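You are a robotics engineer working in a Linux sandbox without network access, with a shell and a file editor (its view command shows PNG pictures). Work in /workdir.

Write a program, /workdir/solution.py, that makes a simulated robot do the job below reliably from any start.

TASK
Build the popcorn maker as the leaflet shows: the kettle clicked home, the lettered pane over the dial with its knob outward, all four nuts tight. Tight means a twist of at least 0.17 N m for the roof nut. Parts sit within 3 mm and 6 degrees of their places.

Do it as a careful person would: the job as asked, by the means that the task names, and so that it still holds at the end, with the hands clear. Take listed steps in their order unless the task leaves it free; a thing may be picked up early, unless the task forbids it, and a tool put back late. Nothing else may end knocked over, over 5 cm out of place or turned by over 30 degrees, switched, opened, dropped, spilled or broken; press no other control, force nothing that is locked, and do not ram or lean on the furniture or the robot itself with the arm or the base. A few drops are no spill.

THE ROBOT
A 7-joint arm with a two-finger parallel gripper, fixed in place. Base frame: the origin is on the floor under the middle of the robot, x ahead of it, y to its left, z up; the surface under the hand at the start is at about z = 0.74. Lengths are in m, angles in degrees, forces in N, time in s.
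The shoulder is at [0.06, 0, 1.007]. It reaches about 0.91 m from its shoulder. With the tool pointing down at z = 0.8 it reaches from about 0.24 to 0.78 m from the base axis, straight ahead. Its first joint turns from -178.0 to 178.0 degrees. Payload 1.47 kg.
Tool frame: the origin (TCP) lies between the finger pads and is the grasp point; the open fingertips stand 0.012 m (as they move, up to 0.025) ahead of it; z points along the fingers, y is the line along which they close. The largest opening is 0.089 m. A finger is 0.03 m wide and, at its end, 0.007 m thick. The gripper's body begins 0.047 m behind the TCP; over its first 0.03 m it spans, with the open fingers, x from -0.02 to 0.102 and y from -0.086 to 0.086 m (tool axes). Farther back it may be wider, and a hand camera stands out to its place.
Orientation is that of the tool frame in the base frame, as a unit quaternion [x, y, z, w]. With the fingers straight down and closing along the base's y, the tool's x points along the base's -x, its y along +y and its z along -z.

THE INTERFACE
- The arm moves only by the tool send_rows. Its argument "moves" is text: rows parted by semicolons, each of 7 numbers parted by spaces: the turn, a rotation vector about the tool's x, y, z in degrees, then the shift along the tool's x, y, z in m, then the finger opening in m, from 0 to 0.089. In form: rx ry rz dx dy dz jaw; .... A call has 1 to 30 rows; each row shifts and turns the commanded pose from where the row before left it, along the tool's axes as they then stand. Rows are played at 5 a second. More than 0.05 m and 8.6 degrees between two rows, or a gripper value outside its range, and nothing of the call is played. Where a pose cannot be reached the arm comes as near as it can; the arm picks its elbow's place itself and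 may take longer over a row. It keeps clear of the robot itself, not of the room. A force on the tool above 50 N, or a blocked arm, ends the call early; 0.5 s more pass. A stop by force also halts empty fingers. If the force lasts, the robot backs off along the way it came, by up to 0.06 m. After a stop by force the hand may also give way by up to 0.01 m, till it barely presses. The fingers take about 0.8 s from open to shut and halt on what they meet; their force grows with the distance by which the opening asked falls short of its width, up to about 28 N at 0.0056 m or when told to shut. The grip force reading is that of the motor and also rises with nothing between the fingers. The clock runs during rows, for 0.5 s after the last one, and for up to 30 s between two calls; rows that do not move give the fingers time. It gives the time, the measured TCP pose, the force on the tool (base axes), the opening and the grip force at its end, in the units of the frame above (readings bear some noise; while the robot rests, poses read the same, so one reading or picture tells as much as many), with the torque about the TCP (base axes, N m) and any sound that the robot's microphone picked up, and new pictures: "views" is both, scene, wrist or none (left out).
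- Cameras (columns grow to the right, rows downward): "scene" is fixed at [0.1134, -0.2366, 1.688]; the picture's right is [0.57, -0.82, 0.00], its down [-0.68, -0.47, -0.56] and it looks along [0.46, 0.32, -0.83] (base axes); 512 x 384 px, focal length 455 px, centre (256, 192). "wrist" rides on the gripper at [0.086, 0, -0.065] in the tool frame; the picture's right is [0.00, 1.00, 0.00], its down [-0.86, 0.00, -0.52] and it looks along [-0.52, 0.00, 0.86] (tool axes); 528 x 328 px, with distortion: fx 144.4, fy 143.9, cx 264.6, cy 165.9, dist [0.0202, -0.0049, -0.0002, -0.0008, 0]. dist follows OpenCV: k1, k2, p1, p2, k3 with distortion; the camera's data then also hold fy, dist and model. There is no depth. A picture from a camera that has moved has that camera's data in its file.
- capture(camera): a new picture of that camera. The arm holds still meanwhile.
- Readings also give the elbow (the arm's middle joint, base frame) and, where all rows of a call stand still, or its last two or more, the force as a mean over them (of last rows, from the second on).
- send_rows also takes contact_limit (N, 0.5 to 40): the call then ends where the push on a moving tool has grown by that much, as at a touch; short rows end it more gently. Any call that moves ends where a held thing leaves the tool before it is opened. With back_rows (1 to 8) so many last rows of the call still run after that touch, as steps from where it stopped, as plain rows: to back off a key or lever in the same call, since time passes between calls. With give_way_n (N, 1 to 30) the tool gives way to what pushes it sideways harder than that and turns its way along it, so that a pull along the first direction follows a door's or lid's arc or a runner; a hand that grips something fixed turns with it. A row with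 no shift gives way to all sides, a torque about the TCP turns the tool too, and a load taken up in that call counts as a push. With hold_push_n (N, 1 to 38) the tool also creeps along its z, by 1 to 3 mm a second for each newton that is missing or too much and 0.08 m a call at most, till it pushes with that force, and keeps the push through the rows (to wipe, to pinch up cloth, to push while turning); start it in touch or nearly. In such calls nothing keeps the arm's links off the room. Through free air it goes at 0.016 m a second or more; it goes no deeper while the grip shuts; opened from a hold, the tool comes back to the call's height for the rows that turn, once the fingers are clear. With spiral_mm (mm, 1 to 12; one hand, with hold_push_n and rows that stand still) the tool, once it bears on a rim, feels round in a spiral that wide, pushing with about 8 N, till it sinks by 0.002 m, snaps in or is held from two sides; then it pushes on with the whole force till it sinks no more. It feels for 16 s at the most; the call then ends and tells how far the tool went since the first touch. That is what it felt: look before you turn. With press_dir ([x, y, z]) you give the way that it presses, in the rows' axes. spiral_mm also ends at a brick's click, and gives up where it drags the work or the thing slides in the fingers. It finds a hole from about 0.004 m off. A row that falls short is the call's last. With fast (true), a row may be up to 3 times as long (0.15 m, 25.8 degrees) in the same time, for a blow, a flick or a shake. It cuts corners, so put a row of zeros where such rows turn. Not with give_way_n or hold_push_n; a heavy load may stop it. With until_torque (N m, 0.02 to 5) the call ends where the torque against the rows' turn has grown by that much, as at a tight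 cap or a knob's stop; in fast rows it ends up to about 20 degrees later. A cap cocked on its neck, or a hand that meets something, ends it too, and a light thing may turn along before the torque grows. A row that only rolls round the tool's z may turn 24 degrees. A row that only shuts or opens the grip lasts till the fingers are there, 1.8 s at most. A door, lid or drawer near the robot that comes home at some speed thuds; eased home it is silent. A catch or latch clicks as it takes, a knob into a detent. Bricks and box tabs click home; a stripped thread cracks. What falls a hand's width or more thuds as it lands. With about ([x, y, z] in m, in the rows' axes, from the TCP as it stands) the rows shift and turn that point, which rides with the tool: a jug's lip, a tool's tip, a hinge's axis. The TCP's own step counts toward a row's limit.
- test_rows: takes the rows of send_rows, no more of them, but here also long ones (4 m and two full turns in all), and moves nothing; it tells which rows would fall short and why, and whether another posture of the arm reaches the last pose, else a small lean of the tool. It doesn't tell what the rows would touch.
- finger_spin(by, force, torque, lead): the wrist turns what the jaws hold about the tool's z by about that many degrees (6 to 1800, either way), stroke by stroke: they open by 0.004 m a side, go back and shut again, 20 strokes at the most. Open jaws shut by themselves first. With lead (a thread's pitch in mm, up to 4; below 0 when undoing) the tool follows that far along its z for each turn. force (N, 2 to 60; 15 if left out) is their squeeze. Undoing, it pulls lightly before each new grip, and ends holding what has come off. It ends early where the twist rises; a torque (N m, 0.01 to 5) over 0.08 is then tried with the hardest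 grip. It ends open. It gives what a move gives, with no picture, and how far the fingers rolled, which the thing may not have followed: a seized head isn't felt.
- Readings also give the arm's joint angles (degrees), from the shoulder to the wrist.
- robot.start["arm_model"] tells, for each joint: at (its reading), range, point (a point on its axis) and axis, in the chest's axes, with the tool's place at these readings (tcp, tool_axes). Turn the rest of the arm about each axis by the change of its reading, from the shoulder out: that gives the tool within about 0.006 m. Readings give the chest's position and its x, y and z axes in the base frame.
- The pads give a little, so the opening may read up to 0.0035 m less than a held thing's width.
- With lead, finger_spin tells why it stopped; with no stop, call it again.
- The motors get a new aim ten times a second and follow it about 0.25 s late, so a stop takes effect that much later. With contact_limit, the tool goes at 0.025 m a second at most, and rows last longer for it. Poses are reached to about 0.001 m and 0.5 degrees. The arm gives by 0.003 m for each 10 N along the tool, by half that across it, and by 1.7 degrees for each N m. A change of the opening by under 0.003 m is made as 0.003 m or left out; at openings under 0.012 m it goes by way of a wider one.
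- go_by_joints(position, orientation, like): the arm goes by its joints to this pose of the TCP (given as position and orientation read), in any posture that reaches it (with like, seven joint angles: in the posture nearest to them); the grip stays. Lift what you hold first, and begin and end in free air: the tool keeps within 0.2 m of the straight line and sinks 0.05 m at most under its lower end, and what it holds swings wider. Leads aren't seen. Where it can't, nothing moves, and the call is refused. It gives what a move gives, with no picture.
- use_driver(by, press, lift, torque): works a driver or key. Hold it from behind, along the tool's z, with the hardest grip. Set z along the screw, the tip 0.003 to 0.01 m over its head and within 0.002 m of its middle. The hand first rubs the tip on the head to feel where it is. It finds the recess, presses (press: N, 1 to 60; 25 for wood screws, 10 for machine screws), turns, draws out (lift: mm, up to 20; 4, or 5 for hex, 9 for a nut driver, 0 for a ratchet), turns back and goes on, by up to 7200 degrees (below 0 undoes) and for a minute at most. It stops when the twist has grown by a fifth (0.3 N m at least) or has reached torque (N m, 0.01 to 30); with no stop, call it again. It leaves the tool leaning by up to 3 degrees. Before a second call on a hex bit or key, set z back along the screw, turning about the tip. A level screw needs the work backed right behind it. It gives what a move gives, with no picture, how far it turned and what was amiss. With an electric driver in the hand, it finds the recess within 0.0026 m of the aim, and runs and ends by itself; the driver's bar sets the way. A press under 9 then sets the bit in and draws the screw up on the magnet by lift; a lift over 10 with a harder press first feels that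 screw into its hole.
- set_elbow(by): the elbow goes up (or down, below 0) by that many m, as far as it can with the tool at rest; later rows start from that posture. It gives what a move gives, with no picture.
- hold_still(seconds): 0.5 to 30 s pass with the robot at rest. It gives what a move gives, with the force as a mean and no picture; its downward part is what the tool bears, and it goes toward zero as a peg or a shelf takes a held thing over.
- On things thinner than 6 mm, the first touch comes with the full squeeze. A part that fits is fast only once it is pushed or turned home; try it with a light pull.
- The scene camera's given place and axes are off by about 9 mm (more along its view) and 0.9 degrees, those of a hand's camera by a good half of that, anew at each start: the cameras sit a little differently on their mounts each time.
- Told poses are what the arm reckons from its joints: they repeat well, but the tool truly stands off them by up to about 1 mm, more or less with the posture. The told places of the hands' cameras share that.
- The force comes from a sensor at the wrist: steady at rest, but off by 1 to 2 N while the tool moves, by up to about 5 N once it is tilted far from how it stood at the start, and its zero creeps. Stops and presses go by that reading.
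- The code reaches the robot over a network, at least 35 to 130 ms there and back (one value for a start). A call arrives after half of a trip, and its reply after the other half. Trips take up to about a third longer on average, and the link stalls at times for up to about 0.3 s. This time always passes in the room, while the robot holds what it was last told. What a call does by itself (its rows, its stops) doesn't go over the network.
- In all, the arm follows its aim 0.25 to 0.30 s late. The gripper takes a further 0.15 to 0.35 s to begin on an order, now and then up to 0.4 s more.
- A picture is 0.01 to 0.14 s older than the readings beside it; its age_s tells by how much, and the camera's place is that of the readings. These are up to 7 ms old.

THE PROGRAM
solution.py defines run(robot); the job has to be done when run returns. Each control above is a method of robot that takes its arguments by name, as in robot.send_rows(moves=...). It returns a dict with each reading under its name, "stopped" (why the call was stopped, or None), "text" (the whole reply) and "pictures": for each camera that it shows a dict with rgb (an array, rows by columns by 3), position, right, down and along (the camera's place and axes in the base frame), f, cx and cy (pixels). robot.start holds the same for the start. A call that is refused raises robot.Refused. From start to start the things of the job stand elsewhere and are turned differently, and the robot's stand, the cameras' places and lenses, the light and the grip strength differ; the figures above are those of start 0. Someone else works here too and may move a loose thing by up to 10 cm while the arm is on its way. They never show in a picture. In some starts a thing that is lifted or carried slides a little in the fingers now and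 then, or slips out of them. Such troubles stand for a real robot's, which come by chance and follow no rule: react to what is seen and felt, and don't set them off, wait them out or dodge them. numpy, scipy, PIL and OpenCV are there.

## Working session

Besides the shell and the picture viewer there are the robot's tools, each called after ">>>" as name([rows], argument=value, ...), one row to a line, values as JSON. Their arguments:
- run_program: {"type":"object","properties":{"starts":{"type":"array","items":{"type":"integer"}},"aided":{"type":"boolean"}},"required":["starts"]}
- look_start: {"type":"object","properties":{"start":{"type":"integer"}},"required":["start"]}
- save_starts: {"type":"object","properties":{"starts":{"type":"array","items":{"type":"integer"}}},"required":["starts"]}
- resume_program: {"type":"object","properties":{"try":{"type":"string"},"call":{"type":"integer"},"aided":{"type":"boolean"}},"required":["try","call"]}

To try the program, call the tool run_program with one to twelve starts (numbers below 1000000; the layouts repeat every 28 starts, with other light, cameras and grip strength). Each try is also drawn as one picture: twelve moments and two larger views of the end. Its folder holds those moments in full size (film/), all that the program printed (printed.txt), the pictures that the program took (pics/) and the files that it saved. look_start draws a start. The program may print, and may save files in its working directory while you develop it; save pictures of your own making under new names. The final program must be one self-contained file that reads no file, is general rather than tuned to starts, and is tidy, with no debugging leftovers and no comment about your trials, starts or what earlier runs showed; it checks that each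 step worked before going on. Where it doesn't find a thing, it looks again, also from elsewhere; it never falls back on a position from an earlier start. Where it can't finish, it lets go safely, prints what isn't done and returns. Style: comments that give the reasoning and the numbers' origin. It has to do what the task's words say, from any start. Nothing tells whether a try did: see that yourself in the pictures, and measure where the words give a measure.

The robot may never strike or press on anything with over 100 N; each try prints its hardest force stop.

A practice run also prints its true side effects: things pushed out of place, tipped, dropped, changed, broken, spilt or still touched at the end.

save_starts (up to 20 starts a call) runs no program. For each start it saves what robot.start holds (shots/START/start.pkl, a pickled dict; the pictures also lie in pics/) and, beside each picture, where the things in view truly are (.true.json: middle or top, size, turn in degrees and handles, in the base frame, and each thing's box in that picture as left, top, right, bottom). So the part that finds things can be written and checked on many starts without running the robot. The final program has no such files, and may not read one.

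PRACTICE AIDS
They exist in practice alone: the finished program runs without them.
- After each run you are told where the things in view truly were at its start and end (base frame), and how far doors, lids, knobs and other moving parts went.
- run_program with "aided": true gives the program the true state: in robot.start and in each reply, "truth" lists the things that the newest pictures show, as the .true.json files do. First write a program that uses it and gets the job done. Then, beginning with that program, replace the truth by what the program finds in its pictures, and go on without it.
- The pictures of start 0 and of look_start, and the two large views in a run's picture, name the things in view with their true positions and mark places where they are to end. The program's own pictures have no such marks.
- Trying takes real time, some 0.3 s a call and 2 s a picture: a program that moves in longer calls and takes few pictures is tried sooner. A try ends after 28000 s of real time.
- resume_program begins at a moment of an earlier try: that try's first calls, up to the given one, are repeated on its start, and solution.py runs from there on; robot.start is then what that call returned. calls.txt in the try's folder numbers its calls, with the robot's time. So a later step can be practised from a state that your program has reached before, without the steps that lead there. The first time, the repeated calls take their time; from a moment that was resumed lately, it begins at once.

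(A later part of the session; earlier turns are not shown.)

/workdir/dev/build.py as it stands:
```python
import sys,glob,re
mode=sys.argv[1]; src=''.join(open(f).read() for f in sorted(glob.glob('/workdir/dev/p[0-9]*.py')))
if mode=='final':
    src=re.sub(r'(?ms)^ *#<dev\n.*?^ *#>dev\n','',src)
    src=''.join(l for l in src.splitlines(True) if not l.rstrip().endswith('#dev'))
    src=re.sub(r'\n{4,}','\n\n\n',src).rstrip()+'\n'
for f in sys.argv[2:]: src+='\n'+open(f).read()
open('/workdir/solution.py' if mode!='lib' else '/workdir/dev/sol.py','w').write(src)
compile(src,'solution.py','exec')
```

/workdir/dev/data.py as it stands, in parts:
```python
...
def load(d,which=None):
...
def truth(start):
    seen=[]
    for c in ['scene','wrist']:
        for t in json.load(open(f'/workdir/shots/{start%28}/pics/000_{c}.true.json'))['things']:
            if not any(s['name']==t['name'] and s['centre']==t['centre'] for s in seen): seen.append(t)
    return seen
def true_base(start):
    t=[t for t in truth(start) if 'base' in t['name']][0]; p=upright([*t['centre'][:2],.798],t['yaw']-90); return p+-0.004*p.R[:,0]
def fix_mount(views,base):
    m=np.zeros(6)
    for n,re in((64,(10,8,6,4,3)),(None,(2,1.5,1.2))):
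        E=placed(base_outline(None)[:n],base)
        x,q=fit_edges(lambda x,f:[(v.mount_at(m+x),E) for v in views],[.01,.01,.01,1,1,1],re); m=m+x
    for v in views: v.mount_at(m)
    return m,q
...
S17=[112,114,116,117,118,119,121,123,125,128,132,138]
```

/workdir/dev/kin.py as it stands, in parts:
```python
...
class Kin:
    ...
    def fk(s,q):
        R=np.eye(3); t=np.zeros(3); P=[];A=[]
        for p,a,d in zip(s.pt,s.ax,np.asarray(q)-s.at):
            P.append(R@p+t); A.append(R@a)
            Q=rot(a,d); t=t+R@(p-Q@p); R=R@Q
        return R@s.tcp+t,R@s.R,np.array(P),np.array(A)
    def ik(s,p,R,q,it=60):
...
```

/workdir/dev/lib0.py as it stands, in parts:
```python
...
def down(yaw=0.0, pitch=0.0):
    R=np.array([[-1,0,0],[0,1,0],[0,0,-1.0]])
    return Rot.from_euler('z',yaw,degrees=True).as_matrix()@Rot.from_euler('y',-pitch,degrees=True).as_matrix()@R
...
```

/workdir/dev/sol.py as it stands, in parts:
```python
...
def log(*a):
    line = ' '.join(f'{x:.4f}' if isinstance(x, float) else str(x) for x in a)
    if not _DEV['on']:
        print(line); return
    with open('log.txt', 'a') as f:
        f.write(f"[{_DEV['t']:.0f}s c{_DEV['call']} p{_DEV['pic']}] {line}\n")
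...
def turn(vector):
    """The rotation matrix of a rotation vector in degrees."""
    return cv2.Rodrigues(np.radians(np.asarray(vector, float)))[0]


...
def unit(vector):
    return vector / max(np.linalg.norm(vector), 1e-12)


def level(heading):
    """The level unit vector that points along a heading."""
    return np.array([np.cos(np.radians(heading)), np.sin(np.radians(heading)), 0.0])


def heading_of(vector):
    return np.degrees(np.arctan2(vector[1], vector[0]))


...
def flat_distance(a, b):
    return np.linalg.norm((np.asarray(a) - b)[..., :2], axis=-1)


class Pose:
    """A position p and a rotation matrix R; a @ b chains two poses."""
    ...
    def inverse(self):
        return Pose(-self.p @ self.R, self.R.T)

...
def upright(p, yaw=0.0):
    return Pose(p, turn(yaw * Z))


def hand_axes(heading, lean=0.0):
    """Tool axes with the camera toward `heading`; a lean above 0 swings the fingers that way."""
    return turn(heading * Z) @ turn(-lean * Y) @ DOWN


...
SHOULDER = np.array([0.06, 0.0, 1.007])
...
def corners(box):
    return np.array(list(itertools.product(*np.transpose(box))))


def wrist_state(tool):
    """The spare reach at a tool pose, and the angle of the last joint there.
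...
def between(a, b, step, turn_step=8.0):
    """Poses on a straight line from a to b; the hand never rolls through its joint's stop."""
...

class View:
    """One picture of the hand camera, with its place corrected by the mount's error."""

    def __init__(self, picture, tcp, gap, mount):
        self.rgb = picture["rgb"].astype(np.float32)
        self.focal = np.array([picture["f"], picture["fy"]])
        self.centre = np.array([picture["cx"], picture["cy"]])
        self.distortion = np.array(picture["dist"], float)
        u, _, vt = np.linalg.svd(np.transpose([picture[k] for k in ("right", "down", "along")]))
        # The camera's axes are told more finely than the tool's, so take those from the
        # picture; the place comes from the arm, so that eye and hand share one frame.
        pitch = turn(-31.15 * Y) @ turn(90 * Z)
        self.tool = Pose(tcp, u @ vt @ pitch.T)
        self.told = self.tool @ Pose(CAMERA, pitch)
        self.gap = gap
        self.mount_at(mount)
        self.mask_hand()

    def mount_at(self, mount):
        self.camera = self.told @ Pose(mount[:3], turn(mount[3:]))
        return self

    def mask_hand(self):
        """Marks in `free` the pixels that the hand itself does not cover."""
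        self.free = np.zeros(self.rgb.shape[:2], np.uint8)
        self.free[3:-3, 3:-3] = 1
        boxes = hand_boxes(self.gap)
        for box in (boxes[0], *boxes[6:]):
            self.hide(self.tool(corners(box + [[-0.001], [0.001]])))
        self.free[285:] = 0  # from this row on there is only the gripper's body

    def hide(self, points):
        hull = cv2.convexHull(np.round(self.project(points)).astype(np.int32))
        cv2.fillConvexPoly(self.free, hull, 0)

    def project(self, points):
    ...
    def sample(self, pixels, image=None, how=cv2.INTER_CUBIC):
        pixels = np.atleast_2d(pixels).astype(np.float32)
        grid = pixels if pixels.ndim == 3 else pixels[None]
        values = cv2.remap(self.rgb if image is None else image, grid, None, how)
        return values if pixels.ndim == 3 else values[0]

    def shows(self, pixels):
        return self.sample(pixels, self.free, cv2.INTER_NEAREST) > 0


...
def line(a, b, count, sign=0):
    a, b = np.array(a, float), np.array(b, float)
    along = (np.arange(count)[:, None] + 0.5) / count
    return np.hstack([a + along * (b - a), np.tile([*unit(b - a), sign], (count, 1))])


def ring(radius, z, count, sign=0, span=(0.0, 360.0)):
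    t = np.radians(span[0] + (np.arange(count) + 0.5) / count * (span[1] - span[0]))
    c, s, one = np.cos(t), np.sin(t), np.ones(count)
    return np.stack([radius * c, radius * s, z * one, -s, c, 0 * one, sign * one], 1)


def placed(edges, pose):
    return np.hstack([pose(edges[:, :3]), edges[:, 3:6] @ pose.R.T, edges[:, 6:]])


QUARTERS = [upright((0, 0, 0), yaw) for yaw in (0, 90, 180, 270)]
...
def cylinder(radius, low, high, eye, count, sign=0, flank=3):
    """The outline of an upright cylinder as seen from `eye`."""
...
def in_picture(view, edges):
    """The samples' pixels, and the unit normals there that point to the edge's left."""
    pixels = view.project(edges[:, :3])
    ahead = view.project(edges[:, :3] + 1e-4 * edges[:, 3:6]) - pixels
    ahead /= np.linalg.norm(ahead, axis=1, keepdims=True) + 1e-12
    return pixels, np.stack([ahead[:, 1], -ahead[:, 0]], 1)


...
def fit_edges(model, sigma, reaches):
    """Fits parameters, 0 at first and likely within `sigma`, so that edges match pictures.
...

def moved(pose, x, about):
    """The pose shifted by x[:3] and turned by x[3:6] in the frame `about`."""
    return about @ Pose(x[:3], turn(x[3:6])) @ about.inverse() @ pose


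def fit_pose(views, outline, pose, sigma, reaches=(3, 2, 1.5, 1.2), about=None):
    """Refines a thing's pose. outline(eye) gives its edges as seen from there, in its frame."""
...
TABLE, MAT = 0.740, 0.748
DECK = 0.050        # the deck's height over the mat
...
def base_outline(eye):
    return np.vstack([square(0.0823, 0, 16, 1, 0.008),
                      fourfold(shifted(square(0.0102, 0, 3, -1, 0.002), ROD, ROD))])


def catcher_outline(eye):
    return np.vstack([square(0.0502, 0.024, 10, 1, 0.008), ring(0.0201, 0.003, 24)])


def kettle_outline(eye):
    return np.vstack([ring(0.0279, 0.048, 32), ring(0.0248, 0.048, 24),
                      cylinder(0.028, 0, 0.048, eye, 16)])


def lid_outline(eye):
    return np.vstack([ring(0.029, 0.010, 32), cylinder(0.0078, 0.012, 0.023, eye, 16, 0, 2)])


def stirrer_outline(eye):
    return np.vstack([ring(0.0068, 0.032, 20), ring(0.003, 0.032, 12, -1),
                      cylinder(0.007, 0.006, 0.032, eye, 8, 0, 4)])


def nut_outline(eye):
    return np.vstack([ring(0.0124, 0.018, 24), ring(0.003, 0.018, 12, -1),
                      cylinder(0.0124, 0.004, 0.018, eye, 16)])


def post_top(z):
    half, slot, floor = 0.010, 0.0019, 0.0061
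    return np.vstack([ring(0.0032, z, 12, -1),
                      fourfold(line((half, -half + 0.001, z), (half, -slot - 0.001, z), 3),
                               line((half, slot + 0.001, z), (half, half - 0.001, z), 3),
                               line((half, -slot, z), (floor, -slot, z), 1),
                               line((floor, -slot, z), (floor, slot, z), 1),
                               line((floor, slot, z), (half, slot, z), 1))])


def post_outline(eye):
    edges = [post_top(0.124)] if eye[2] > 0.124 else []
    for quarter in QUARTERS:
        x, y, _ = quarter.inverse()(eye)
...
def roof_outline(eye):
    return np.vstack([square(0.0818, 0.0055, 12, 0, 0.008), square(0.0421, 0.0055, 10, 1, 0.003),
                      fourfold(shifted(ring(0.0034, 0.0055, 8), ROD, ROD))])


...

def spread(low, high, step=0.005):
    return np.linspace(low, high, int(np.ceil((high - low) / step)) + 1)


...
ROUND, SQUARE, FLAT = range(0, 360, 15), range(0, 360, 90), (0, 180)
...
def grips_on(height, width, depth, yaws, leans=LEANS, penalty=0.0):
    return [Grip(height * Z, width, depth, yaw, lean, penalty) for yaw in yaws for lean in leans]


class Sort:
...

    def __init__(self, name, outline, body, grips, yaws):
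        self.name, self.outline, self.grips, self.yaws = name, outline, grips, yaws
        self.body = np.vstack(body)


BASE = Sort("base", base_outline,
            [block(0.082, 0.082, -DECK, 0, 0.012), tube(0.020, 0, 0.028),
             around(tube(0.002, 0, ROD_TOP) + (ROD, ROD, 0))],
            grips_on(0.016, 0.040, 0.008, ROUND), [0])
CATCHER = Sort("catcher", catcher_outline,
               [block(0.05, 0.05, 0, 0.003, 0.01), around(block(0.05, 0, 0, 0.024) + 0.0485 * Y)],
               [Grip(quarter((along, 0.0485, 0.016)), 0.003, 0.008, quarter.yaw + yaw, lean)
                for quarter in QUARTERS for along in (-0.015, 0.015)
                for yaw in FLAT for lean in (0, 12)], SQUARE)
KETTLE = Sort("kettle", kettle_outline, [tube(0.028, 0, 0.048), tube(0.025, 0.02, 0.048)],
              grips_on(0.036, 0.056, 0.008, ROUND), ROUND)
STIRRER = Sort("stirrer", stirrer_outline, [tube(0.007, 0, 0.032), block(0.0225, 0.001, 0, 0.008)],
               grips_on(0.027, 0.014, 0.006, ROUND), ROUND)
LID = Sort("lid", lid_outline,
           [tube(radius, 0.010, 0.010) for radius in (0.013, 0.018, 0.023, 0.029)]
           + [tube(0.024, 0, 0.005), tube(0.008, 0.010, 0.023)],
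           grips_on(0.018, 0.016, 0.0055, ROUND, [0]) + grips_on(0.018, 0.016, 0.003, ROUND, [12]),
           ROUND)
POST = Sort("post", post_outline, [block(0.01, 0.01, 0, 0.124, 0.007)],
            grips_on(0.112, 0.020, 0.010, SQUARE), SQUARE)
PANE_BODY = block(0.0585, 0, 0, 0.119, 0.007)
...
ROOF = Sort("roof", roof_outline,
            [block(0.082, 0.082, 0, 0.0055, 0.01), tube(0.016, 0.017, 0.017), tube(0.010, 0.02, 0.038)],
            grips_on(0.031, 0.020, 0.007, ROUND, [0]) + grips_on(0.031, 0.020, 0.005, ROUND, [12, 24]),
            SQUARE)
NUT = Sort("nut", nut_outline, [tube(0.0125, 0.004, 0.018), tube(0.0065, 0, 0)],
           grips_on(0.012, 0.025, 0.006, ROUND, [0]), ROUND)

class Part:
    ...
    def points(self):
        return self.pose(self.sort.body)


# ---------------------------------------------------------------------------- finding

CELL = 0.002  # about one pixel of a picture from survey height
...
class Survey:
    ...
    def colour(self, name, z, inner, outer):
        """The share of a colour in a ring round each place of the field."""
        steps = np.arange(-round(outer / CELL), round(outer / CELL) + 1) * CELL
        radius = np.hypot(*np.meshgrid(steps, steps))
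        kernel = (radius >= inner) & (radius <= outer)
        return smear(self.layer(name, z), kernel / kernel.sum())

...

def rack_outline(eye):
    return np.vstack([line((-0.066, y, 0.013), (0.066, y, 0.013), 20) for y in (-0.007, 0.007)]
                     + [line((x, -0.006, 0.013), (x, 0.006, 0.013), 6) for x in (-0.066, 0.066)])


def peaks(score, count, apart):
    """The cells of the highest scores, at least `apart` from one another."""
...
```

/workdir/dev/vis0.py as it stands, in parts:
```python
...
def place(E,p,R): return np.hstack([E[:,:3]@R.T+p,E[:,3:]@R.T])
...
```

View /workdir/tmp/a.png

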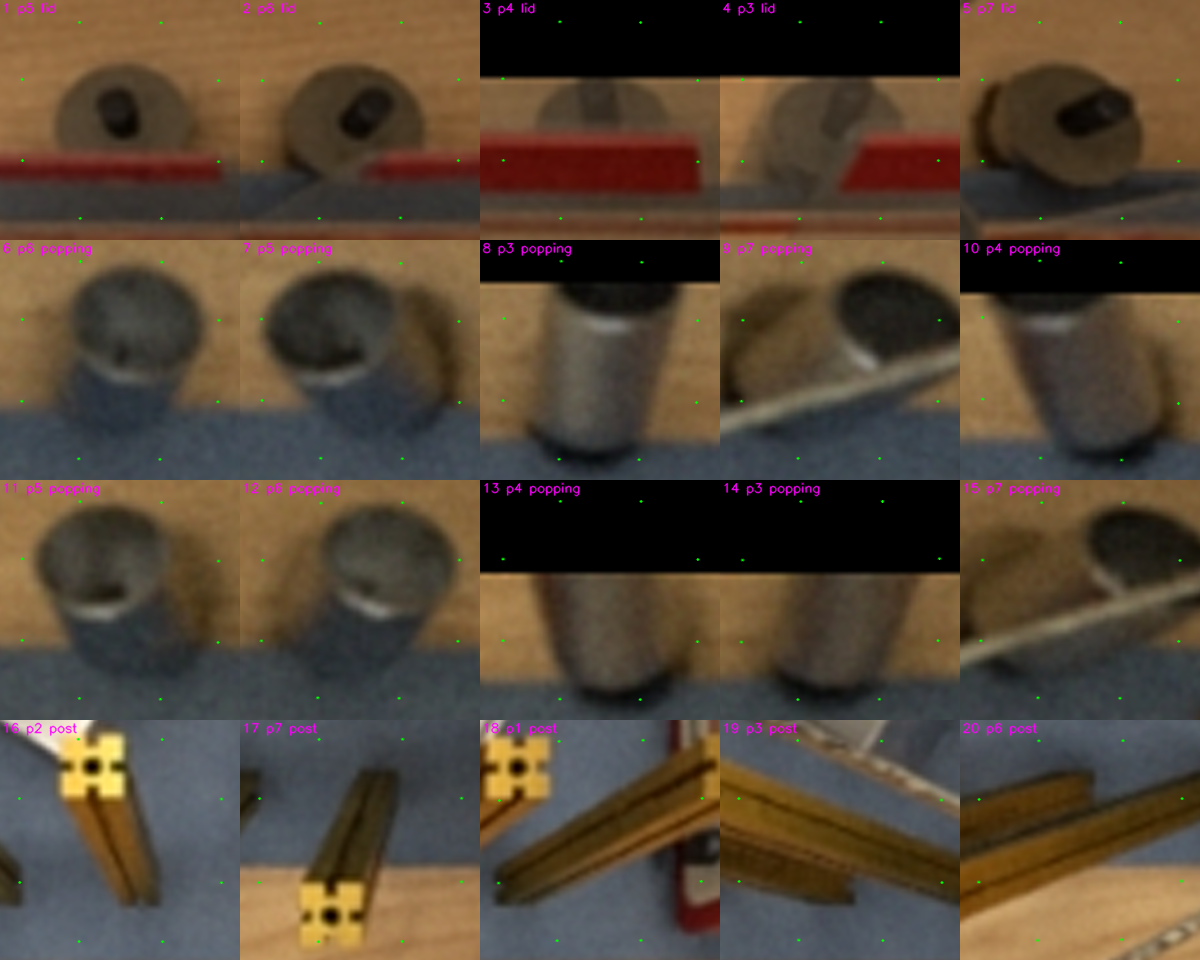

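```bash
cd /workdir && cat > tmp/m5.py <<'E'
import sys,time; sys.path.insert(0,'/workdir/dev')
from data import *
rows=[]
for st in (112,119,132):
    vs=load(f'017_start{st}'); T=truth(st); b=true_base(st); fix_mount(vs,b); ims=[]
    for q in QUARTERS:
        f=b@q; u,w=np.meshgrid(np.linspace(-.09,.09,180),np.linspace(0.01,-.06,70))
        P=f(np.stack([0*u+.082,u,w],-1))
        v=max(vs,key=lambda v:unit(v.camera.p-P[35,90])@f.R[:,0]/np.linalg.norm(v.camera.p-P[35,90])*v.shows(v.project(P)).mean())
        ims.append(v.sample(v.project(P)))
    ims=[np.vstack(ims[:2]),np.vstack(ims[2:])]
    for t in [t for t in T if 'pane' in t['name']][-2:]:
        f=Pose([t['centre'][0]+(.006 if 'hatch' in t['name'] else .002),t['centre'][1],.748],turn([0,-2.5,0])@turn(90*Z))
        u,w=np.meshgrid(np.linspace(-.07,.07,140),np.linspace(0.13,-.01,140)); P=f(np.stack([u,0*u,w],-1))
        for v in sorted(vs,key=lambda v:-abs(unit(v.camera.p-P[35,70])@f.R[:,1])/np.linalg.norm(v.camera.p-P[35,70])*v.shows(v.project(P)).mean())[:2]:
            ims.append(v.sample(v.project(P)))
    rows.append(np.hstack(ims))
cv2.imwrite('tmp/a.png',cv2.resize(np.vstack(rows)[...,::-1].clip(0,255).astype(np.uint8),None,fx=1.4,fy=1.4))
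E
python3 tmp/m5.py
```

```text
(no output)
```

View /workdir/tmp/a.png

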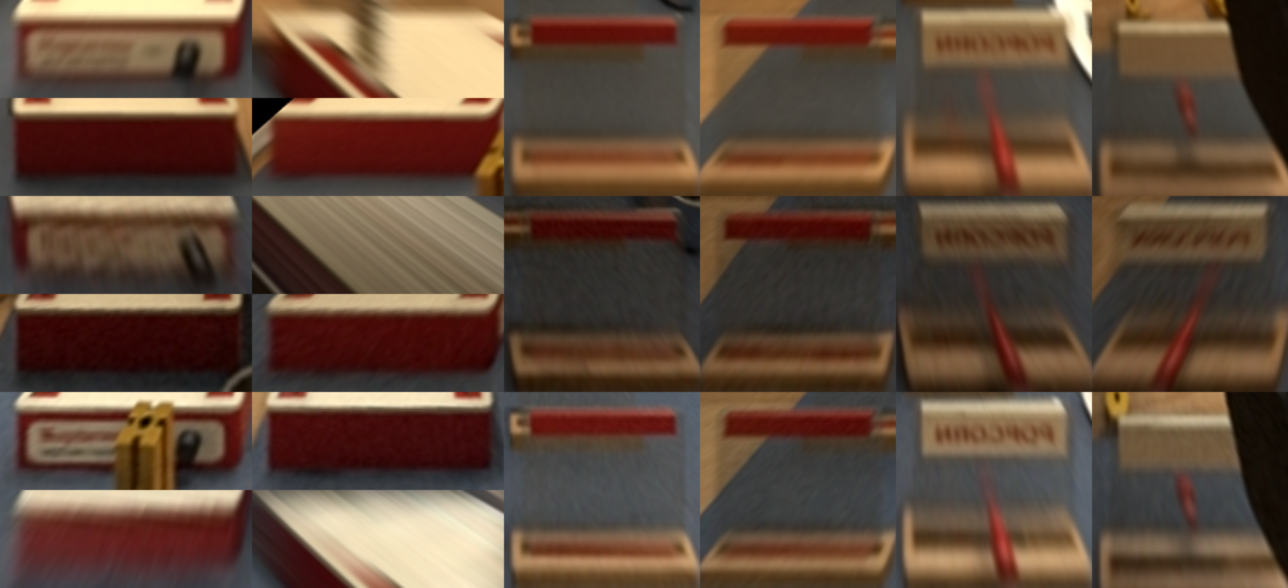

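```bash
cd /workdir
python3 - <<'E'
s=open('dev/p3_vision.py').read()
s=s.replace('''        self.gap = gap
        self.mount_at(mount)
        self.mask_hand()
''','''        self.gap = gap
        self.mount_at(mount)
        self.mask_hand()
        slopes = grain(self.rgb)
        self.grain = np.stack([slopes.real, slopes.imag], -1).astype(np.float32)
''')
s=s.replace('''class View:''','''def colour(rgb, name):
    """How surely pixels have a colour, by the logs of red over green and blue over green.

    These measure about 0.3 and -1.2 on brass, 1.3 and -0.4 on red paint, -0.05 and 0 on the
    mat, 0.3 and -0.5 on wood, and 0.1 and -0.25 on the pale deck and on paper. Light and
    camera shift them by up to 0.07; shade hardly does.
    """
    logs = np.log(rgb.clip(0) + 4)
    red, blue = logs[..., 0] - logs[..., 1], logs[..., 2] - logs[..., 1]

    def over(value, limit, blur=0.1):
        return np.clip(0.5 + (value - limit) / blur, 0, 1)

    if name == "brass":
        return over(-blue, 0.74, 0.2) * over(-red, -0.8)
    if name == "red":
        return over(red, 0.75, 0.3)
    if name == "mat":
        return over(blue - red, -0.15)
    return over(red - blue, 0.1) * over(blue - red, -0.58) * over(logs[..., 1], 4.4, 0.3)


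def grain(rgb):
    """Edges as complex numbers: twice the angle across the edge, and a strength up to 1."""
    logs = np.log(rgb.clip(0) + 16)
    slope = cv2.Sobel(logs, -1, 0, 1, scale=1 / 8) + 1j * cv2.Sobel(logs, -1, 1, 0, scale=1 / 8)
    # The wood's own grain changes the logs by up to 0.04 a pixel.
    return (slope ** 2).mean(2) / ((np.abs(slope) ** 2).mean(2) + 0.06 ** 2)


class View:''')
s=s.replace("self.hide(self.tool(corners(box + [[-0.001], [0.001]])))","self.hide(self.tool(corners(box + [[-0.0015], [0.0015]])))")
s=s.replace('''def moved(pose, x, about):''','''def likeness(views, outline, pose, shifts=((0, 0, 0),)):
    """The mean strength of the pictures' edges along an outline, for each shift of its pose."""
    total = count = 0
    for view in views:
        edges = placed(outline(pose.inverse()(view.camera.p)), pose)
        across = (in_picture(view, edges)[1] @ (1j, 1)) ** 2
        pixels = view.project(edges[:, :3] + np.array(shifts)[:, None])
        seen, shown = view.sample(pixels, view.grain, cv2.INTER_LINEAR), view.shows(pixels)
        total += ((seen[..., 0] * across.real + seen[..., 1] * across.imag) * shown).mean(1)
        count += shown.mean(1)
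    return total / np.maximum(count, 0.4 * len(views))


def moved(pose, x, about):''')
open('dev/p3_vision.py','w').write(s)

s=open('dev/p4_parts.py').read()
a=s.index('def kettle_outline'); b=s.index('def post_top')
s=s[:a]+'''def kettle_outline(eye):
    return np.vstack([ring(0.0279, 0.048, 32), ring(0.0248, 0.048, 24),
                      cylinder(0.028, 0, 0.048, eye, 16)])


def lid_outline(eye):
    return np.vstack([ring(0.029, 0.010, 32), cylinder(0.0078, 0.012, 0.023, eye, 16, 0, 2)])


def stirrer_outline(eye):
    edges = [cylinder(0.007, 0.006, 0.032, eye, 12, 0, 5)]
    if eye[2] > 0.040:
        edges += [ring(0.0068, 0.032, 12), ring(0.003, 0.032, 10, -1)]
    side = 0.001 * np.sign(eye[1])
    for end in (-1, 1):
        edges += [line((0.009 * end, y, z), (0.022 * end, y, z), 4)
                  for y, z in ((-side, 0.008), (side, 0.001))]
    return np.vstack(edges)


def nut_outline(eye):
    edges = [cylinder(0.0124, 0.004, 0.018, eye, 24, 0, 5)]
    if eye[2] > 0.030:
        edges += [ring(0.0124, 0.018, 16), ring(0.003, 0.018, 12, -1)]
    elif eye[2] < -0.010:
        edges += [ring(0.0124, 0.004, 16), ring(0.003, 0, 8, -1), cylinder(0.0065, 0, 0.004, eye, 12, 0, 1)]
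    else:
        edges.append(cylinder(0.0065, 0, 0.003, eye, 12, 0, 2))
    return np.vstack(edges)


'''+s[b:]
s=s.replace('''def spread(''','''def rack_outline(eye):
    return np.vstack([line((-0.066, y, 0.013), (0.066, y, 0.013), 20) for y in (-0.007, 0.007)]
                     + [line((x, -0.006, 0.013), (x, 0.006, 0.013), 6) for x in (-0.066, 0.066)])


def spread(''',1)
open('dev/p4_parts.py','w').write(s)
E
cat > dev/p5_find.py <<'E'
# ---------------------------------------------------------------------------- finding

CELL = 0.002  # about one pixel of a picture from the height of the survey


def smear(image, kernel):
    return cv2.filter2D(image.astype(np.float32), -1, kernel.astype(np.float32),
                        borderType=cv2.BORDER_CONSTANT)


def flat_grid(low, high, step):
    xs, ys = (np.arange(a, b + step / 2, step) for a, b in zip(low[:2], high[:2]))
    return np.stack(np.meshgrid(xs, ys, [0.0], indexing="ij"), -1)[:, :, 0]


class Survey:
    """Maps of the table from above. Pictures laid on a level agree only on what is at it."""

    def __init__(self, views, low=(0.24, -0.60), high=(0.92, 0.70)):
        self.views, self.field, self.layers = views, flat_grid(low, high, CELL), {}

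    def layer(self, name, z):
        z = round(z / 0.004) * 0.004 if name == "edges" else z
        if (name, z) not in self.layers:
            total, count, points = 0, 0.05, self.field + z * Z
            for view in self.views:
                # Projecting every fourth cell is exact enough, and quicker.
                coarse = view.project(cv2.resize(points, None, fx=0.25, fy=0.25))
                pixels = cv2.resize(coarse, points.shape[1::-1])
                rgb = view.sample(pixels, how=cv2.INTER_LINEAR)
                # A steep look is sharper, and less is hidden from it.
                slant = flat_distance(points, view.camera.p) / (view.camera.p[2] - z)
                weight = (view.shows(pixels) / (1 + slant ** 2)).astype(np.float32)
                total += weight * (grain(rgb) if name == "edges" else colour(rgb, name))
                count += weight
            self.layers[name, z] = total / count
        return self.layers[name, z]

    def share(self, name, z, inner, outer):
        """The share of a colour in a ring round each place."""
        radius = flat_distance(flat_grid((-outer, -outer), (outer, outer), CELL), np.zeros(3))
        kernel = (radius >= inner) & (radius <= outer)
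        return smear(self.layer(name, z), kernel / kernel.sum())

    def match(self, edges):
        """How well edges that run about level match when shifted to each place."""
        score, levels = 0, np.round(edges[:, 2] / 0.004)
        for step in np.unique(levels):
            x, y, _, dx, dy, _, _ = edges[levels == step].T
            cells = np.round(np.array([x, y]) / CELL).astype(int)
            size = np.abs(cells).max()
            kernel = np.zeros((2 * size + 1,) * 2, complex)
            np.add.at(kernel, tuple(cells + size), -(dx + 1j * dy) ** 2 / len(edges))
            seen = self.layer("edges", step * 0.004)
            score += smear(seen.real, kernel.real) + smear(seen.imag, kernel.imag)
        return score

    def best(self, edges, poses):
        return np.max([self.match(placed(edges, pose)) for pose in poses], 0)

    def score(self, sort):
        """For each place, a score up to 1 that a part of this sort is there."""
        def yaws(z, end, step):
            return [upright(z * Z, yaw) for yaw in range(0, end, step)]

        def round_rim(radius, height, tilt):
            # On the mat, on the table, or tipped over one of the mat's edges.
            poses = [Pose(MAT * Z), Pose(TABLE * Z)]
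            poses += [Pose((TABLE + 0.006) * Z, turn(tilt * level(way))) for way in SQUARE]
            rim = ring(radius, height, 64)
            rims = [placed(rim, pose + -(pose.R @ Z * height / 2) * (1, 1, 0)) for pose in poses]
            return (np.max([self.match(edges) for edges in rims], 0)
                    * (1 - self.share("red", MAT + height, 0, 0.03)))

        if sort is BASE:
            return (self.best(base_outline(Z), yaws(MAT + DECK, 90, 3))
                    * self.share("pale", MAT + DECK, 0.03, 0.07))
        if sort is ROOF:
            return (self.best(roof_outline(Z), yaws(MAT - 0.002, 90, 3))
                    * self.share("red", MAT + 0.004, 0.058, 0.078))
        if sort is CATCHER:
            return self.best(catcher_outline(Z), yaws(MAT, 90, 5) + yaws(TABLE, 90, 5))
        if sort is KETTLE:
            return round_rim(0.0265, 0.048, 16)
        if sort is LID:
            return round_rim(0.029, 0.010, 11)
        if sort is POST:  # brass at the top and below it, but not above
            top, below, above = (self.share("brass", MAT + z, 0, 0.008) for z in (0.12, 0.09, 0.17))
            return np.minimum(top, 1.3 * below) - 0.3 * above
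        if sort in (NUT, STIRRER):
            return (self.share("brass", TABLE + 0.014, 0, 0.008)
                    - self.share("brass", TABLE + 0.014, 0.026, 0.032))
        return self.best(rack_outline(Z), yaws(MAT, 180, 4))

    def candidates(self, sort, count, taken=()):
        """The likeliest places for a part, away from one another and from parts `taken`."""
        score, places = self.score(sort), []
        for part in taken:
            score[flat_distance(self.field, part.middle()) < part.sort.radius] = -1
        for _ in range(count):
            cell = np.unravel_index(np.argmax(score), score.shape)
            places.append((self.field[cell], score[cell]))
            score[flat_distance(self.field, self.field[cell]) < max(0.022, sort.radius)] = -1
        return places


class Floor:
    """The table and the mat on it."""

    def __init__(self, survey):
        mat = cv2.morphologyEx((survey.layer("mat", MAT) > 0.6).astype(np.uint8), cv2.MORPH_OPEN,
                               np.ones((7, 7)))
        _, labels, stats, _ = cv2.connectedComponentsWithStats(cv2.dilate(mat, np.ones((15, 15))))
        cells = survey.field[(labels == 1 + np.argmax(stats[1:, cv2.CC_STAT_AREA])) & (mat > 0)]
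        # The mat lies square to the table, and the table about square to the robot.
        low, high = np.percentile(cells, (0.3, 99.7), axis=0)
        self.pose, self.half = Pose((low + high) / 2 + MAT * Z), (high - low)[:2] / 2

        def model(x, fresh):
            a, b = self.half + x[3:]
            ends = [(a, b, 0), (-a, b, 0), (-a, -b, 0), (a, -b, 0), (a, b, 0)]
            edges = np.vstack([line(p, q, 30) for p, q in zip(ends, ends[1:])])
            pose = self.pose @ upright((*x[:2], 0), x[2])
            return [(view, placed(edges, pose)) for view in survey.views]

        x, _ = fit_edges(model, (0.01, 0.01, 1, 0.01, 0.01), (6, 4, 3, 2))
        self.pose, self.half = self.pose @ upright((*x[:2], 0), x[2]), self.half + x[3:]

    def beyond(self, points):
        """How far points lie outside the mat; below 0 on it."""
        return (np.abs(self.pose.inverse()(points)[..., :2]) - self.half).max(-1)

    def outward(self, point):
        """The heading in which the mat's nearest edge faces."""
        local = self.pose.inverse()(point)[:2]
        axis = np.argmax(np.abs(local) - self.half)
        return heading_of(self.pose.R[:, axis] * local[axis])

    def height(self, points):
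        return np.where(self.beyond(points) < 0, MAT, TABLE)

    def rest(self, sort, place, axes):
        """A part turned to these axes, its middle over `place`, lowered until it touches."""
        pose = Pose(place - axes @ sort.middle, axes)
        points = pose(sort.body)
        return pose + (self.height(points) - points[:, 2]).max() * Z

    def astride(self, sort, place):
        """Whether a part there may tip: its middle is not well over the mat, yet its foot is."""
        return -0.004 < self.beyond(place) < sort.radius + 0.004


def stances(sort, place, floor):
    """The ways in which a part may be turned where it rests."""
    period, step = sort.symmetry
    standing = [turn(yaw * Z) for yaw in range(0, period, step)]
    ways = list(standing)
    if sort.tumbles:
        ways += [turn(yaw * Z) @ turn(tilt * X) for yaw in ROUND for tilt in sort.tumbles]
    if floor.astride(sort, place) and sort.radius < 0.04:
        hinge = level(floor.outward(place) + 90)
        ways += [turn(tilt * hinge) @ axes for tilt in (8, 13, 18) for axes in standing]
    return ways


def recognise(views, sort, place, floor, span=0.008):
    """The pose, within `span` of a place, in which a part best matches the pictures."""
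    shifts = flat_grid((-span, -span), (span, span), 0.002).reshape(-1, 3)
    guesses = []
    for axes in stances(sort, place, floor):
        scores = likeness(views, sort.outline, floor.rest(sort, place, axes), shifts)
        guesses.append((scores.max(), floor.rest(sort, place + shifts[scores.argmax()], axes)))
    results = []
    for _, pose in sorted(guesses, key=lambda guess: -guess[0])[:4]:
        steady = pose.tilt < 1 or 89 < pose.tilt < 91
        sigma = (0.003, 0.003, 0, 0, 0, 5) if steady else (0.003, 0.003, 0.002, 4, 4, 5)
        pose, _ = fit_pose(views, sort.outline, pose, sigma, about=Pose(pose(sort.middle)))
        # A free tilt always fits a little better, so it has to earn its place.
        results.append((likeness(views, sort.outline, pose)[0] - (0 if steady else 0.02), pose))
    log('   rec', sort.name, [(round(float(s), 2), round(p.tilt)) for s, p in results])  #dev
    return max(results, key=lambda result: result[0])


E
python3 - <<'E'
s=open('/workdir/dev/p4_parts.py').read()
s=s.replace('''    def __init__(self, name, outline, body, grips, yaws):
        self.name, self.outline, self.grips, self.yaws = name, outline, grips, yaws
        self.body = np.vstack(body)
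''','''    def __init__(self, name, outline, body, grips, yaws, symmetry=(1, 1), tumbles=()):
        self.name, self.outline, self.grips, self.yaws = name, outline, grips, yaws
        self.symmetry, self.tumbles = symmetry, tumbles
        self.body = np.vstack(body)
        low, high = self.body.min(0), self.body.max(0)
        self.middle, self.radius = (low + high) / 2, high[0]
''')
s=s.replace("grips_on(0.016, 0.040, 0.008, ROUND), [0])","grips_on(0.016, 0.040, 0.008, ROUND), [0], (90, 3))")
s=s.replace("for yaw in FLAT for lean in (0, 12)], SQUARE)","for yaw in FLAT for lean in (0, 12)], SQUARE, (90, 5))")
s=s.replace("grips_on(0.027, 0.014, 0.006, ROUND), ROUND)","grips_on(0.027, 0.014, 0.006, ROUND), ROUND, (180, 15), [90])")
s=s.replace("grips_on(0.112, 0.020, 0.010, SQUARE), SQUARE)","grips_on(0.112, 0.020, 0.010, SQUARE), SQUARE, (90, 10))")
s=s.replace("[12, 24]),\n            SQUARE)","[12, 24]),\n            SQUARE, (90, 3))")
s=s.replace("grips_on(0.012, 0.025, 0.006, ROUND, [0]), ROUND)","grips_on(0.012, 0.025, 0.006, ROUND, [0]), ROUND, tumbles=(38, 90))")
s=s.replace('''        return self.pose(self.sort.body)
''','''        return self.pose(self.sort.body)

    def middle(self):
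        return self.pose(self.sort.middle)
''')
open('/workdir/dev/p4_parts.py','w').write(s)
E
python3 dev/build.py lib
cat > tmp/m3.py <<'E'
import sys,time; sys.path.insert(0,'/workdir/dev')
from data import *
import sol; sol.log=lambda *a:None
for st in map(int,sys.argv[1:]) if sys.argv[1:] else S17:
    vs=load(f'017_start{st}'); T=truth(st); fix_mount(vs,true_base(st))
    for v in vs: v.mask_hand()
    s=Survey(vs); t0=time.time(); fl=Floor(s); out=f'{st} mat {fl.pose.p[:2]} {fl.pose.yaw:.1f} {fl.half}\n   '; taken=[]
    for sort,key,n in ((BASE,'base',1),(ROOF,'maker roof',1),(CATCHER,'catcher',1),(POST,'post',4),(KETTLE,'popping',1),(LID,'lid',1),(NUT,('nut','stirrer'),5)):
        tt=[t for t in T if any(k in t['name'] for k in ([key] if isinstance(key,str) else key))]
        out+=f' |{sort.name[:4]}'
        for k,(p,sc) in enumerate(s.candidates(sort,n+(2 if sort in(KETTLE,LID) else 1 if n>1 else 0),taken)):
            d=min([flat_distance(p,t['centre']) for t in tt]+[1])
            out+=f" {sc*100:.0f}"+('' if d<.009 else 'x' if d>.02 else '~')
            near=sorted(vs,key=lambda v:flat_distance(v.camera.p,p)+9*(1-v.shows(v.project(p+.76*Z))[0]))[:4]
            if sort is NUT:
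                out+='/%.0f:%.0f'%tuple(100*recognise(near,so,p,fl)[0] for so in (NUT,STIRRER)); continue
            l,pose=recognise(near,sort,p,fl); out+=f'/{l*100:.0f}'+(f't{pose.tilt:.0f}' if pose.tilt>1 else '')
            if k<n:
                taken.append(Part(sort,pose))
                if sort in (POST,BASE):
                    for v in vs: v.hide(pose(corners([(-.012,-.012,0),(.012,.012,.126)] if sort is POST else [(-.084,-.084,-.05),(.084,.084,0)])))
        if sort is POST: s=Survey(vs)
    print(out,f'{time.time()-t0:.0f}s')
E
python3 tmp/m3.py
```

```text
112 mat [0.6215 0.0839] -0.1 [0.14   0.4225]
    |base 76/90 |roof 68/79 |catc 83/90 |post 97/58 97/59 91/62 83x/22 69x/14 |kett 68/65 38x/30 33x/20 |lid 64/85 27x/19 25x/15 |nut 99x/79:31 96x/45:29 94/73:28 94/71:37 85x/39:23 77/38:43 33s
114 mat [ 0.6219 -0.0629] 0.1 [0.1401 0.425 ]
    |base 74/86 |roof 57/73 |catc 80/88 |post 97/48 96/56 92/56 70/51 61x/6 |kett 61/58 39x/28 31x/39 |lid 61/77 30x/15 28x/21 |nut 99/67:35 91x/45:28 80x/49:35 77/24:33 74x/67:38 67/68:30 34s
116 mat [0.6221 0.0397] 0.0 [0.1406 0.429 ]
    |base 78/90 |roof 68/81 |catc 88/90 |post 96/60 91/72 88/72 86/67 57x/3 |kett 65/62 36x/25 32x/16 |lid 68/80 26x/15 23x/20 |nut 98x/80:33 78/21:51 73/72:35 70/77:33 70x/74:32 44x/31:19 31s
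117 mat [0.6027 0.0391] 0.2 [0.1398 0.4256]
    |base 73/86 |roof 56/73 |catc 76/83 |post 97/60 91/62 73/57 72/62 43x/12 |kett 62/63t22 41x/27 37x/41 |lid 65/87 29x/17 28x/19 |nut 92/76:29 82/66:34 66/28:38 65x/68:24 64x/66:33 29x/14:14 30s
118 mat [ 0.6219 -0.0644] -0.0 [0.1403 0.4245]
    |base 79/89 |roof 64/79 |catc 78/87 |post 98/68 96/71 77/71 72/70 65x/6 |kett 65/58 35x/31 30x/16 |lid 66/81 30x/23 28x/19 |nut 99x/69:33 94/43:35 92/41:44 90x/46:28 89/42:31 76x/74:34 28s
119 mat [0.6219 0.1298] 0.0 [0.1402 0.4182]
    |base 78/91 |roof 57/77 |catc 83/89 |post 95/65 95/63 92/73 90/68 70x/7 |kett 65/58 39x/30 31x/19 |lid 56/73 29x/16 27x/22 |nut 98x/71:40 98x/70:38 96/83:35 82/73:29 80/22:52 60x/15:15 30s
121 mat [0.6222 0.0837] -0.1 [0.14   0.4209]
    |base 77/91 |roof 61/77 |catc 81/86 |post 95/62 95/69 81/68 76x/24 66x/14 |kett 62/61t14 40x/32 30x/16 |lid 70/78 28x/18 23x/24 |nut 98/74:31 93x/79:28 88/22:49 79x/39:24 78x/74:35 73/74:27 30s
123 mat [ 0.6222 -0.0191] 0.0 [0.1404 0.4205]
    |base 76/86 |roof 53/76 |catc 80/85 |post 97/56 88/60 85/58 65x/13 63/59 |kett 62/55t14 38x/28 35x/38 |lid 70/85 28x/18 27x/17 |nut 99/78:30 98/60:44 97x/54:32 86/27:26 75x/70:32 57x/26:27 32s
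125 mat [0.6223 0.0401] 0.1 [0.1406 0.4302]
    |base 77/90 |roof 64/81 |catc 88/92 |post 81/72 79/76 78~/75 75/77 64x/11 |kett 75/71 35x/25 30x/10t8 |lid 70/88 26x/18 25x/20 |nut 96/76:39 91/40:47 88x/75:34 78/29:66 76x/78:30 56x/30:21 30s
128 mat [0.622  0.0832] 0.0 [0.1404 0.4226]
    |base 79/90 |roof 67/81 |catc 82/86 |post 89/70 83/73 74/67 73x/24 57x/16 |kett 69/64 37x/29 31x/18 |lid 38/50t11 26x/19 23x/17 |nut 99x/69:33 98x/70:39 95/68:38 80x/39:30 73/20:51 68/77:34 28s
132 mat [0.6218 0.0898] -0.0 [0.1399 0.4284]
    |base 76/90 |roof 73/82 |catc 81/89 |post 91/66 91/67 80/69 61~/23 49x/9 |kett 71/66t15 39x/30 31x/19 |lid 68/90 27x/16 24x/16 |nut 98/76:38 91x/71:41 82/21:51 76x/72:28 71x/45:35 63/75:36 28s
138 mat [0.6711 0.0898] 0.1 [0.141  0.4291]
    |base 73/91 |roof 62/75 |catc 83/89 |post 89/70 83x/22 83/77 72/78 62x/17 |kett 68/59 36x/30 28x/14 |lid 63/81 29x/24 28x/25 |nut 94x/53:42 88/23:56 83x/72:25 73/75:34 71x/42:31 51/71:27 31s
```

```bash
cd /workdir && cat dev/kin.py | head -50; python3 - <<'E'
import pickle,sys,numpy as np
sys.path.insert(0,'dev')
from data import *
s=pickle.load(open('shots/0/start.pkl','rb'))
for j in s['arm_model']['joints'] if 'joints' in s['arm_model'] else s['arm_model']: print(j)
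for n in range(28):
    s=pickle.load(open(f'shots/{n}/start.pkl','rb'))
    T=[t for t in truth(n) if 'nut' in t['name'] or 'stir' in t['name']]
    m=min(T,key=lambda t:np.hypot(t['centre'][0]-.06,t['centre'][1]))
    print(n,np.round(s['position'],2),np.round(s['orientation'],1),m['centre'][:2],m['name'][:4],'tilts',[t['tilt'] for t in T]) if n%3==0 or np.hypot(m['centre'][0]-.06,m['centre'][1])<.3 else 0
E
```

```text
import numpy as np, pickle
from scipy.spatial.transform import Rotation as Rot
def rot(axis,deg):
    a=np.asarray(axis,float); a=a/np.linalg.norm(a); t=np.radians(deg)
    K=np.array([[0,-a[2],a[1]],[a[2],0,-a[0]],[-a[1],a[0],0]])
    return np.eye(3)+np.sin(t)*K+(1-np.cos(t))*K@K
class Kin:
    def __init__(s,start):
        m=start['arm_model']; s.at=np.array(m['at']); s.lim=np.array(m['range'])
        C=np.array(start['chest axes']).T; c=np.array(start['chest position'])
        s.pt=np.array(m['point'])@C.T+c; s.ax=np.array(m['axis'])@C.T
        s.tcp=C@m['tcp']+c; s.R=C@np.array(m['tool_axes']).T
    def fk(s,q):
        R=np.eye(3); t=np.zeros(3); P=[];A=[]
        for p,a,d in zip(s.pt,s.ax,np.asarray(q)-s.at):
            P.append(R@p+t); A.append(R@a)
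            Q=rot(a,d); t=t+R@(p-Q@p); R=R@Q
        return R@s.tcp+t,R@s.R,np.array(P),np.array(A)
    def ik(s,p,R,q,it=60):
        q=np.array(q,float)
        for _ in range(it):
            x,Q,P,A=s.fk(q)
            e=np.r_[p-x,0.3*Rot.from_matrix(R@Q.T).as_rotvec()]
            if np.linalg.norm(e)<1e-4: break
            J=np.vstack([np.cross(A,x-P).T,0.3*A.T])
            dq=J.T@np.linalg.solve(J@J.T+1e-4*np.eye(6),e)
            q=np.clip(q+np.degrees(dq)*min(1,0.3/np.abs(dq).max()),s.lim[:,0],s.lim[:,1])
        return q,np.linalg.norm(e)
at
range
point
axis
slides
tcp
tool_axes
0 [0.24 0.28 1.05] [0. 1. 0. 0.] [0.414, 0.098] roof tilts [0, 0, 0]
3 [0.42 0.28 1.07] [0. 1. 0. 0.] [0.36, 0.238] roof tilts [0, 90, 0]
6 [0.37 0.14 1.11] [ 0.  1. -0.  0.] [0.337, -0.147] kern tilts [0, 90, 90]
9 [0.43 0.31 1.06] [-0.  1.  0.  0.] [0.375, 0.205] roof tilts [11, 0, 0]
12 [0.42 0.07 1.09] [-0.  1.  0.  0.] [0.39, 0.075] roof tilts [0, 0, 0]
14 [0.43 0.17 1.04] [-0.  1.  0.  0.] [0.347, 0.032] roof tilts [0, 0, 0]
15 [0.4  0.35 1.09] [0. 1. 0. 0.] [0.418, -0.08] roof tilts [0, 0, 0]
18 [0.39 0.03 1.08] [ 0.  1. -0. -0.] [0.408, 0.07] roof tilts [0, 0, 0]
21 [0.37 0.14 1.02] [0. 1. 0. 0.] [0.372, -0.025] roof tilts [0, 0, 0]
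24 [ 0.41 -0.    1.03] [ 0.  1. -0.  0.] [0.376, -0.106] kern tilts [0, 0, 0]
27 [ 0.43 -0.29  1.05] [-0.  1.  0.  0.] [0.432, -0.032] roof tilts [0, 0, 0]
```

```bash
cd /workdir && python3 - <<'E'
import pickle,sys,numpy as np
sys.path.insert(0,'dev')
from data import *
from kin import Kin
s=pickle.load(open('shots/0/start.pkl','rb')); k=Kin(s); print(k.lim.tolist())
def w(tool):
    along=tool.R[:,2]; out=tool.p-SHOULDER; aside=unit(out-(out@along)*along); return out-.247*along-.076*aside
for p,h,l in [((.30,0,.76),0,0),((.33,0,.76),0,0),((.33,0,.86),0,0),((.33,0,.96),0,0),((.38,0,.99),0,31),((.42,0,.99),0,10),((.46,0,.75),0,55),((.46,0,.75),0,35),((.46,0,.95),0,35),((.42,0,.75),90,55),((.42,0,1.0),90,55),((.42,0,.75),0,-35),((.42,0,.75),90,-35),((.40,0,.75),60,55),((.55,0,.75),0,55)]:
    t=Pose(p,hand_axes(h,l)); q=np.array([0,5,0,100,0,70,0.]); x,R,_,_=k.fk(q)
    for u in between(Pose(x,R),t,.02,4):
        for it in range(3):
            q,e=k.ik(u.p,u.R,q); q[2]*=0.5
        q,e=k.ik(u.p,u.R,q)
    print(p,h,l,np.round(q),round(e,4),'w',np.round(w(t),2),round(np.linalg.norm(w(t)),2),np.round(wrist_state(t),2))
E
```

```text
[[-175.0, 175.0], [-116.0, 118.0], [-175.0, 175.0], [-3.0, 181.0], [-175.0, 175.0], [-95.0, 178.0], [-175.0, 175.0]]
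(0.3, 0, 0.76) 0 0 [ -0. -15.   0. 175.  -0.  20.   0.] 0.0 w [0.16 0.   0.  ] 0.16 [0.49 0.  ]
(0.33, 0, 0.76) 0 0 [ -0.  -9.  -0. 169.  -0.  19.   0.] 0.0 w [0.19 0.   0.  ] 0.19 [0.46 0.  ]
(0.33, 0, 0.86) 0 0 [ -0. -32.  -0. 165.  -0.  47.   0.] 0.0 w [0.19 0.   0.1 ] 0.22 [0.43 0.  ]
(0.33, 0, 0.96) 0 0 [ -0. -41.   0. 153.   0.  68.   0.] 0.0 w [0.19 0.   0.2 ] 0.28 [0.37 0.  ]
(0.38, 0, 0.99) 0 31 [ -0. -58.   0. 168.  -0.  39.   0.] 0.0 w [0.13 0.   0.16] 0.2 [0.45 0.  ]
(0.42, 0, 0.99) 0 10 [ -0. -30.  -0. 144.  -0.  56.   0.] 0.0 w [0.24 0.   0.21] 0.32 [0.33 0.  ]
(0.46, 0, 0.75) 0 55 [ -0.  47.   0. 161.   0. -84.   0.] 0.0 w [ 0.15  0.   -0.18] 0.24 [0.41 0.  ]
(0.46, 0, 0.75) 0 35 [ -0.  22.  -0. 164.   0. -42.  -0.] 0.0 w [ 0.2  0.  -0.1] 0.22 [0.43 0.  ]
(0.46, 0, 0.95) 0 35 [ -0. -31.   0. 164.  -0.  12.   0.] 0.0 w [0.2 0.  0.1] 0.22 [0.43 0.  ]
(0.42, 0, 0.75) 90 55 [ -26.   27.    0.  133.   54.   65. -160.] 0.0 w [ 0.29 -0.18 -0.08] 0.36 [   0.29 -120.32]
(0.42, 0, 1.0) 90 55 [ -29.   -6.   -1.  129.   45.   92. -133.] 0.0 w [ 0.28 -0.2   0.14] 0.37 [  0.28 -90.91]
(0.42, 0, 0.75) 0 -35 [ -0.  29.  -0. 118.   0.  68.   0.] 0.0 w [ 0.44  0.   -0.01] 0.44 [0.21 0.  ]
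(0.42, 0, 0.75) 90 -35 [ 15.  15.   0. 142. -50.  46. -31.] 0.0 w [ 0.29  0.12 -0.04] 0.32 [  0.33 -67.73]
(0.4, 0, 0.75) 60 55 [ -27.   17.   -1.  152.   84.   56. -166.] 0.0 w [ 0.19 -0.13 -0.09] 0.24 [   0.41 -111.  ]
(0.55, 0, 0.75) 0 55 [ -0.  44.  -0. 148.   0. -67.   0.] 0.0001 w [ 0.24  0.   -0.18] 0.3 [0.35 0.  ]
```

```bash
cd /workdir && python3 - <<'E'
import pickle,sys,numpy as np
sys.path.insert(0,'dev')
from data import *
from kin import Kin
s=pickle.load(open('shots/0/start.pkl','rb')); k=Kin(s)
x,R,P,A=k.fk([0,0,0,90,0,90,0]); print(P,A,x,sep='\n')
E
```

```text
[[ 0.0601  0.      1.007 ]
 [ 0.0601  0.      1.007 ]
 [ 0.0601 -0.      1.3   ]
 [ 0.1126  0.0001  1.3   ]
 [ 0.4551  0.0002  1.3775]
 [ 0.4551  0.0002  1.3775]
 [ 0.5311  0.0002  1.2805]]
[[ 0.      0.      1.    ]
 [-0.0005  1.      0.    ]
 [-0.0001  0.      1.    ]
 [-0.0004  1.      0.    ]
 [ 1.      0.0004 -0.0001]
 [-0.0004  1.     -0.0001]
 [ 0.     -0.0001 -1.    ]]
[0.5311 0.0001 1.1307]
```

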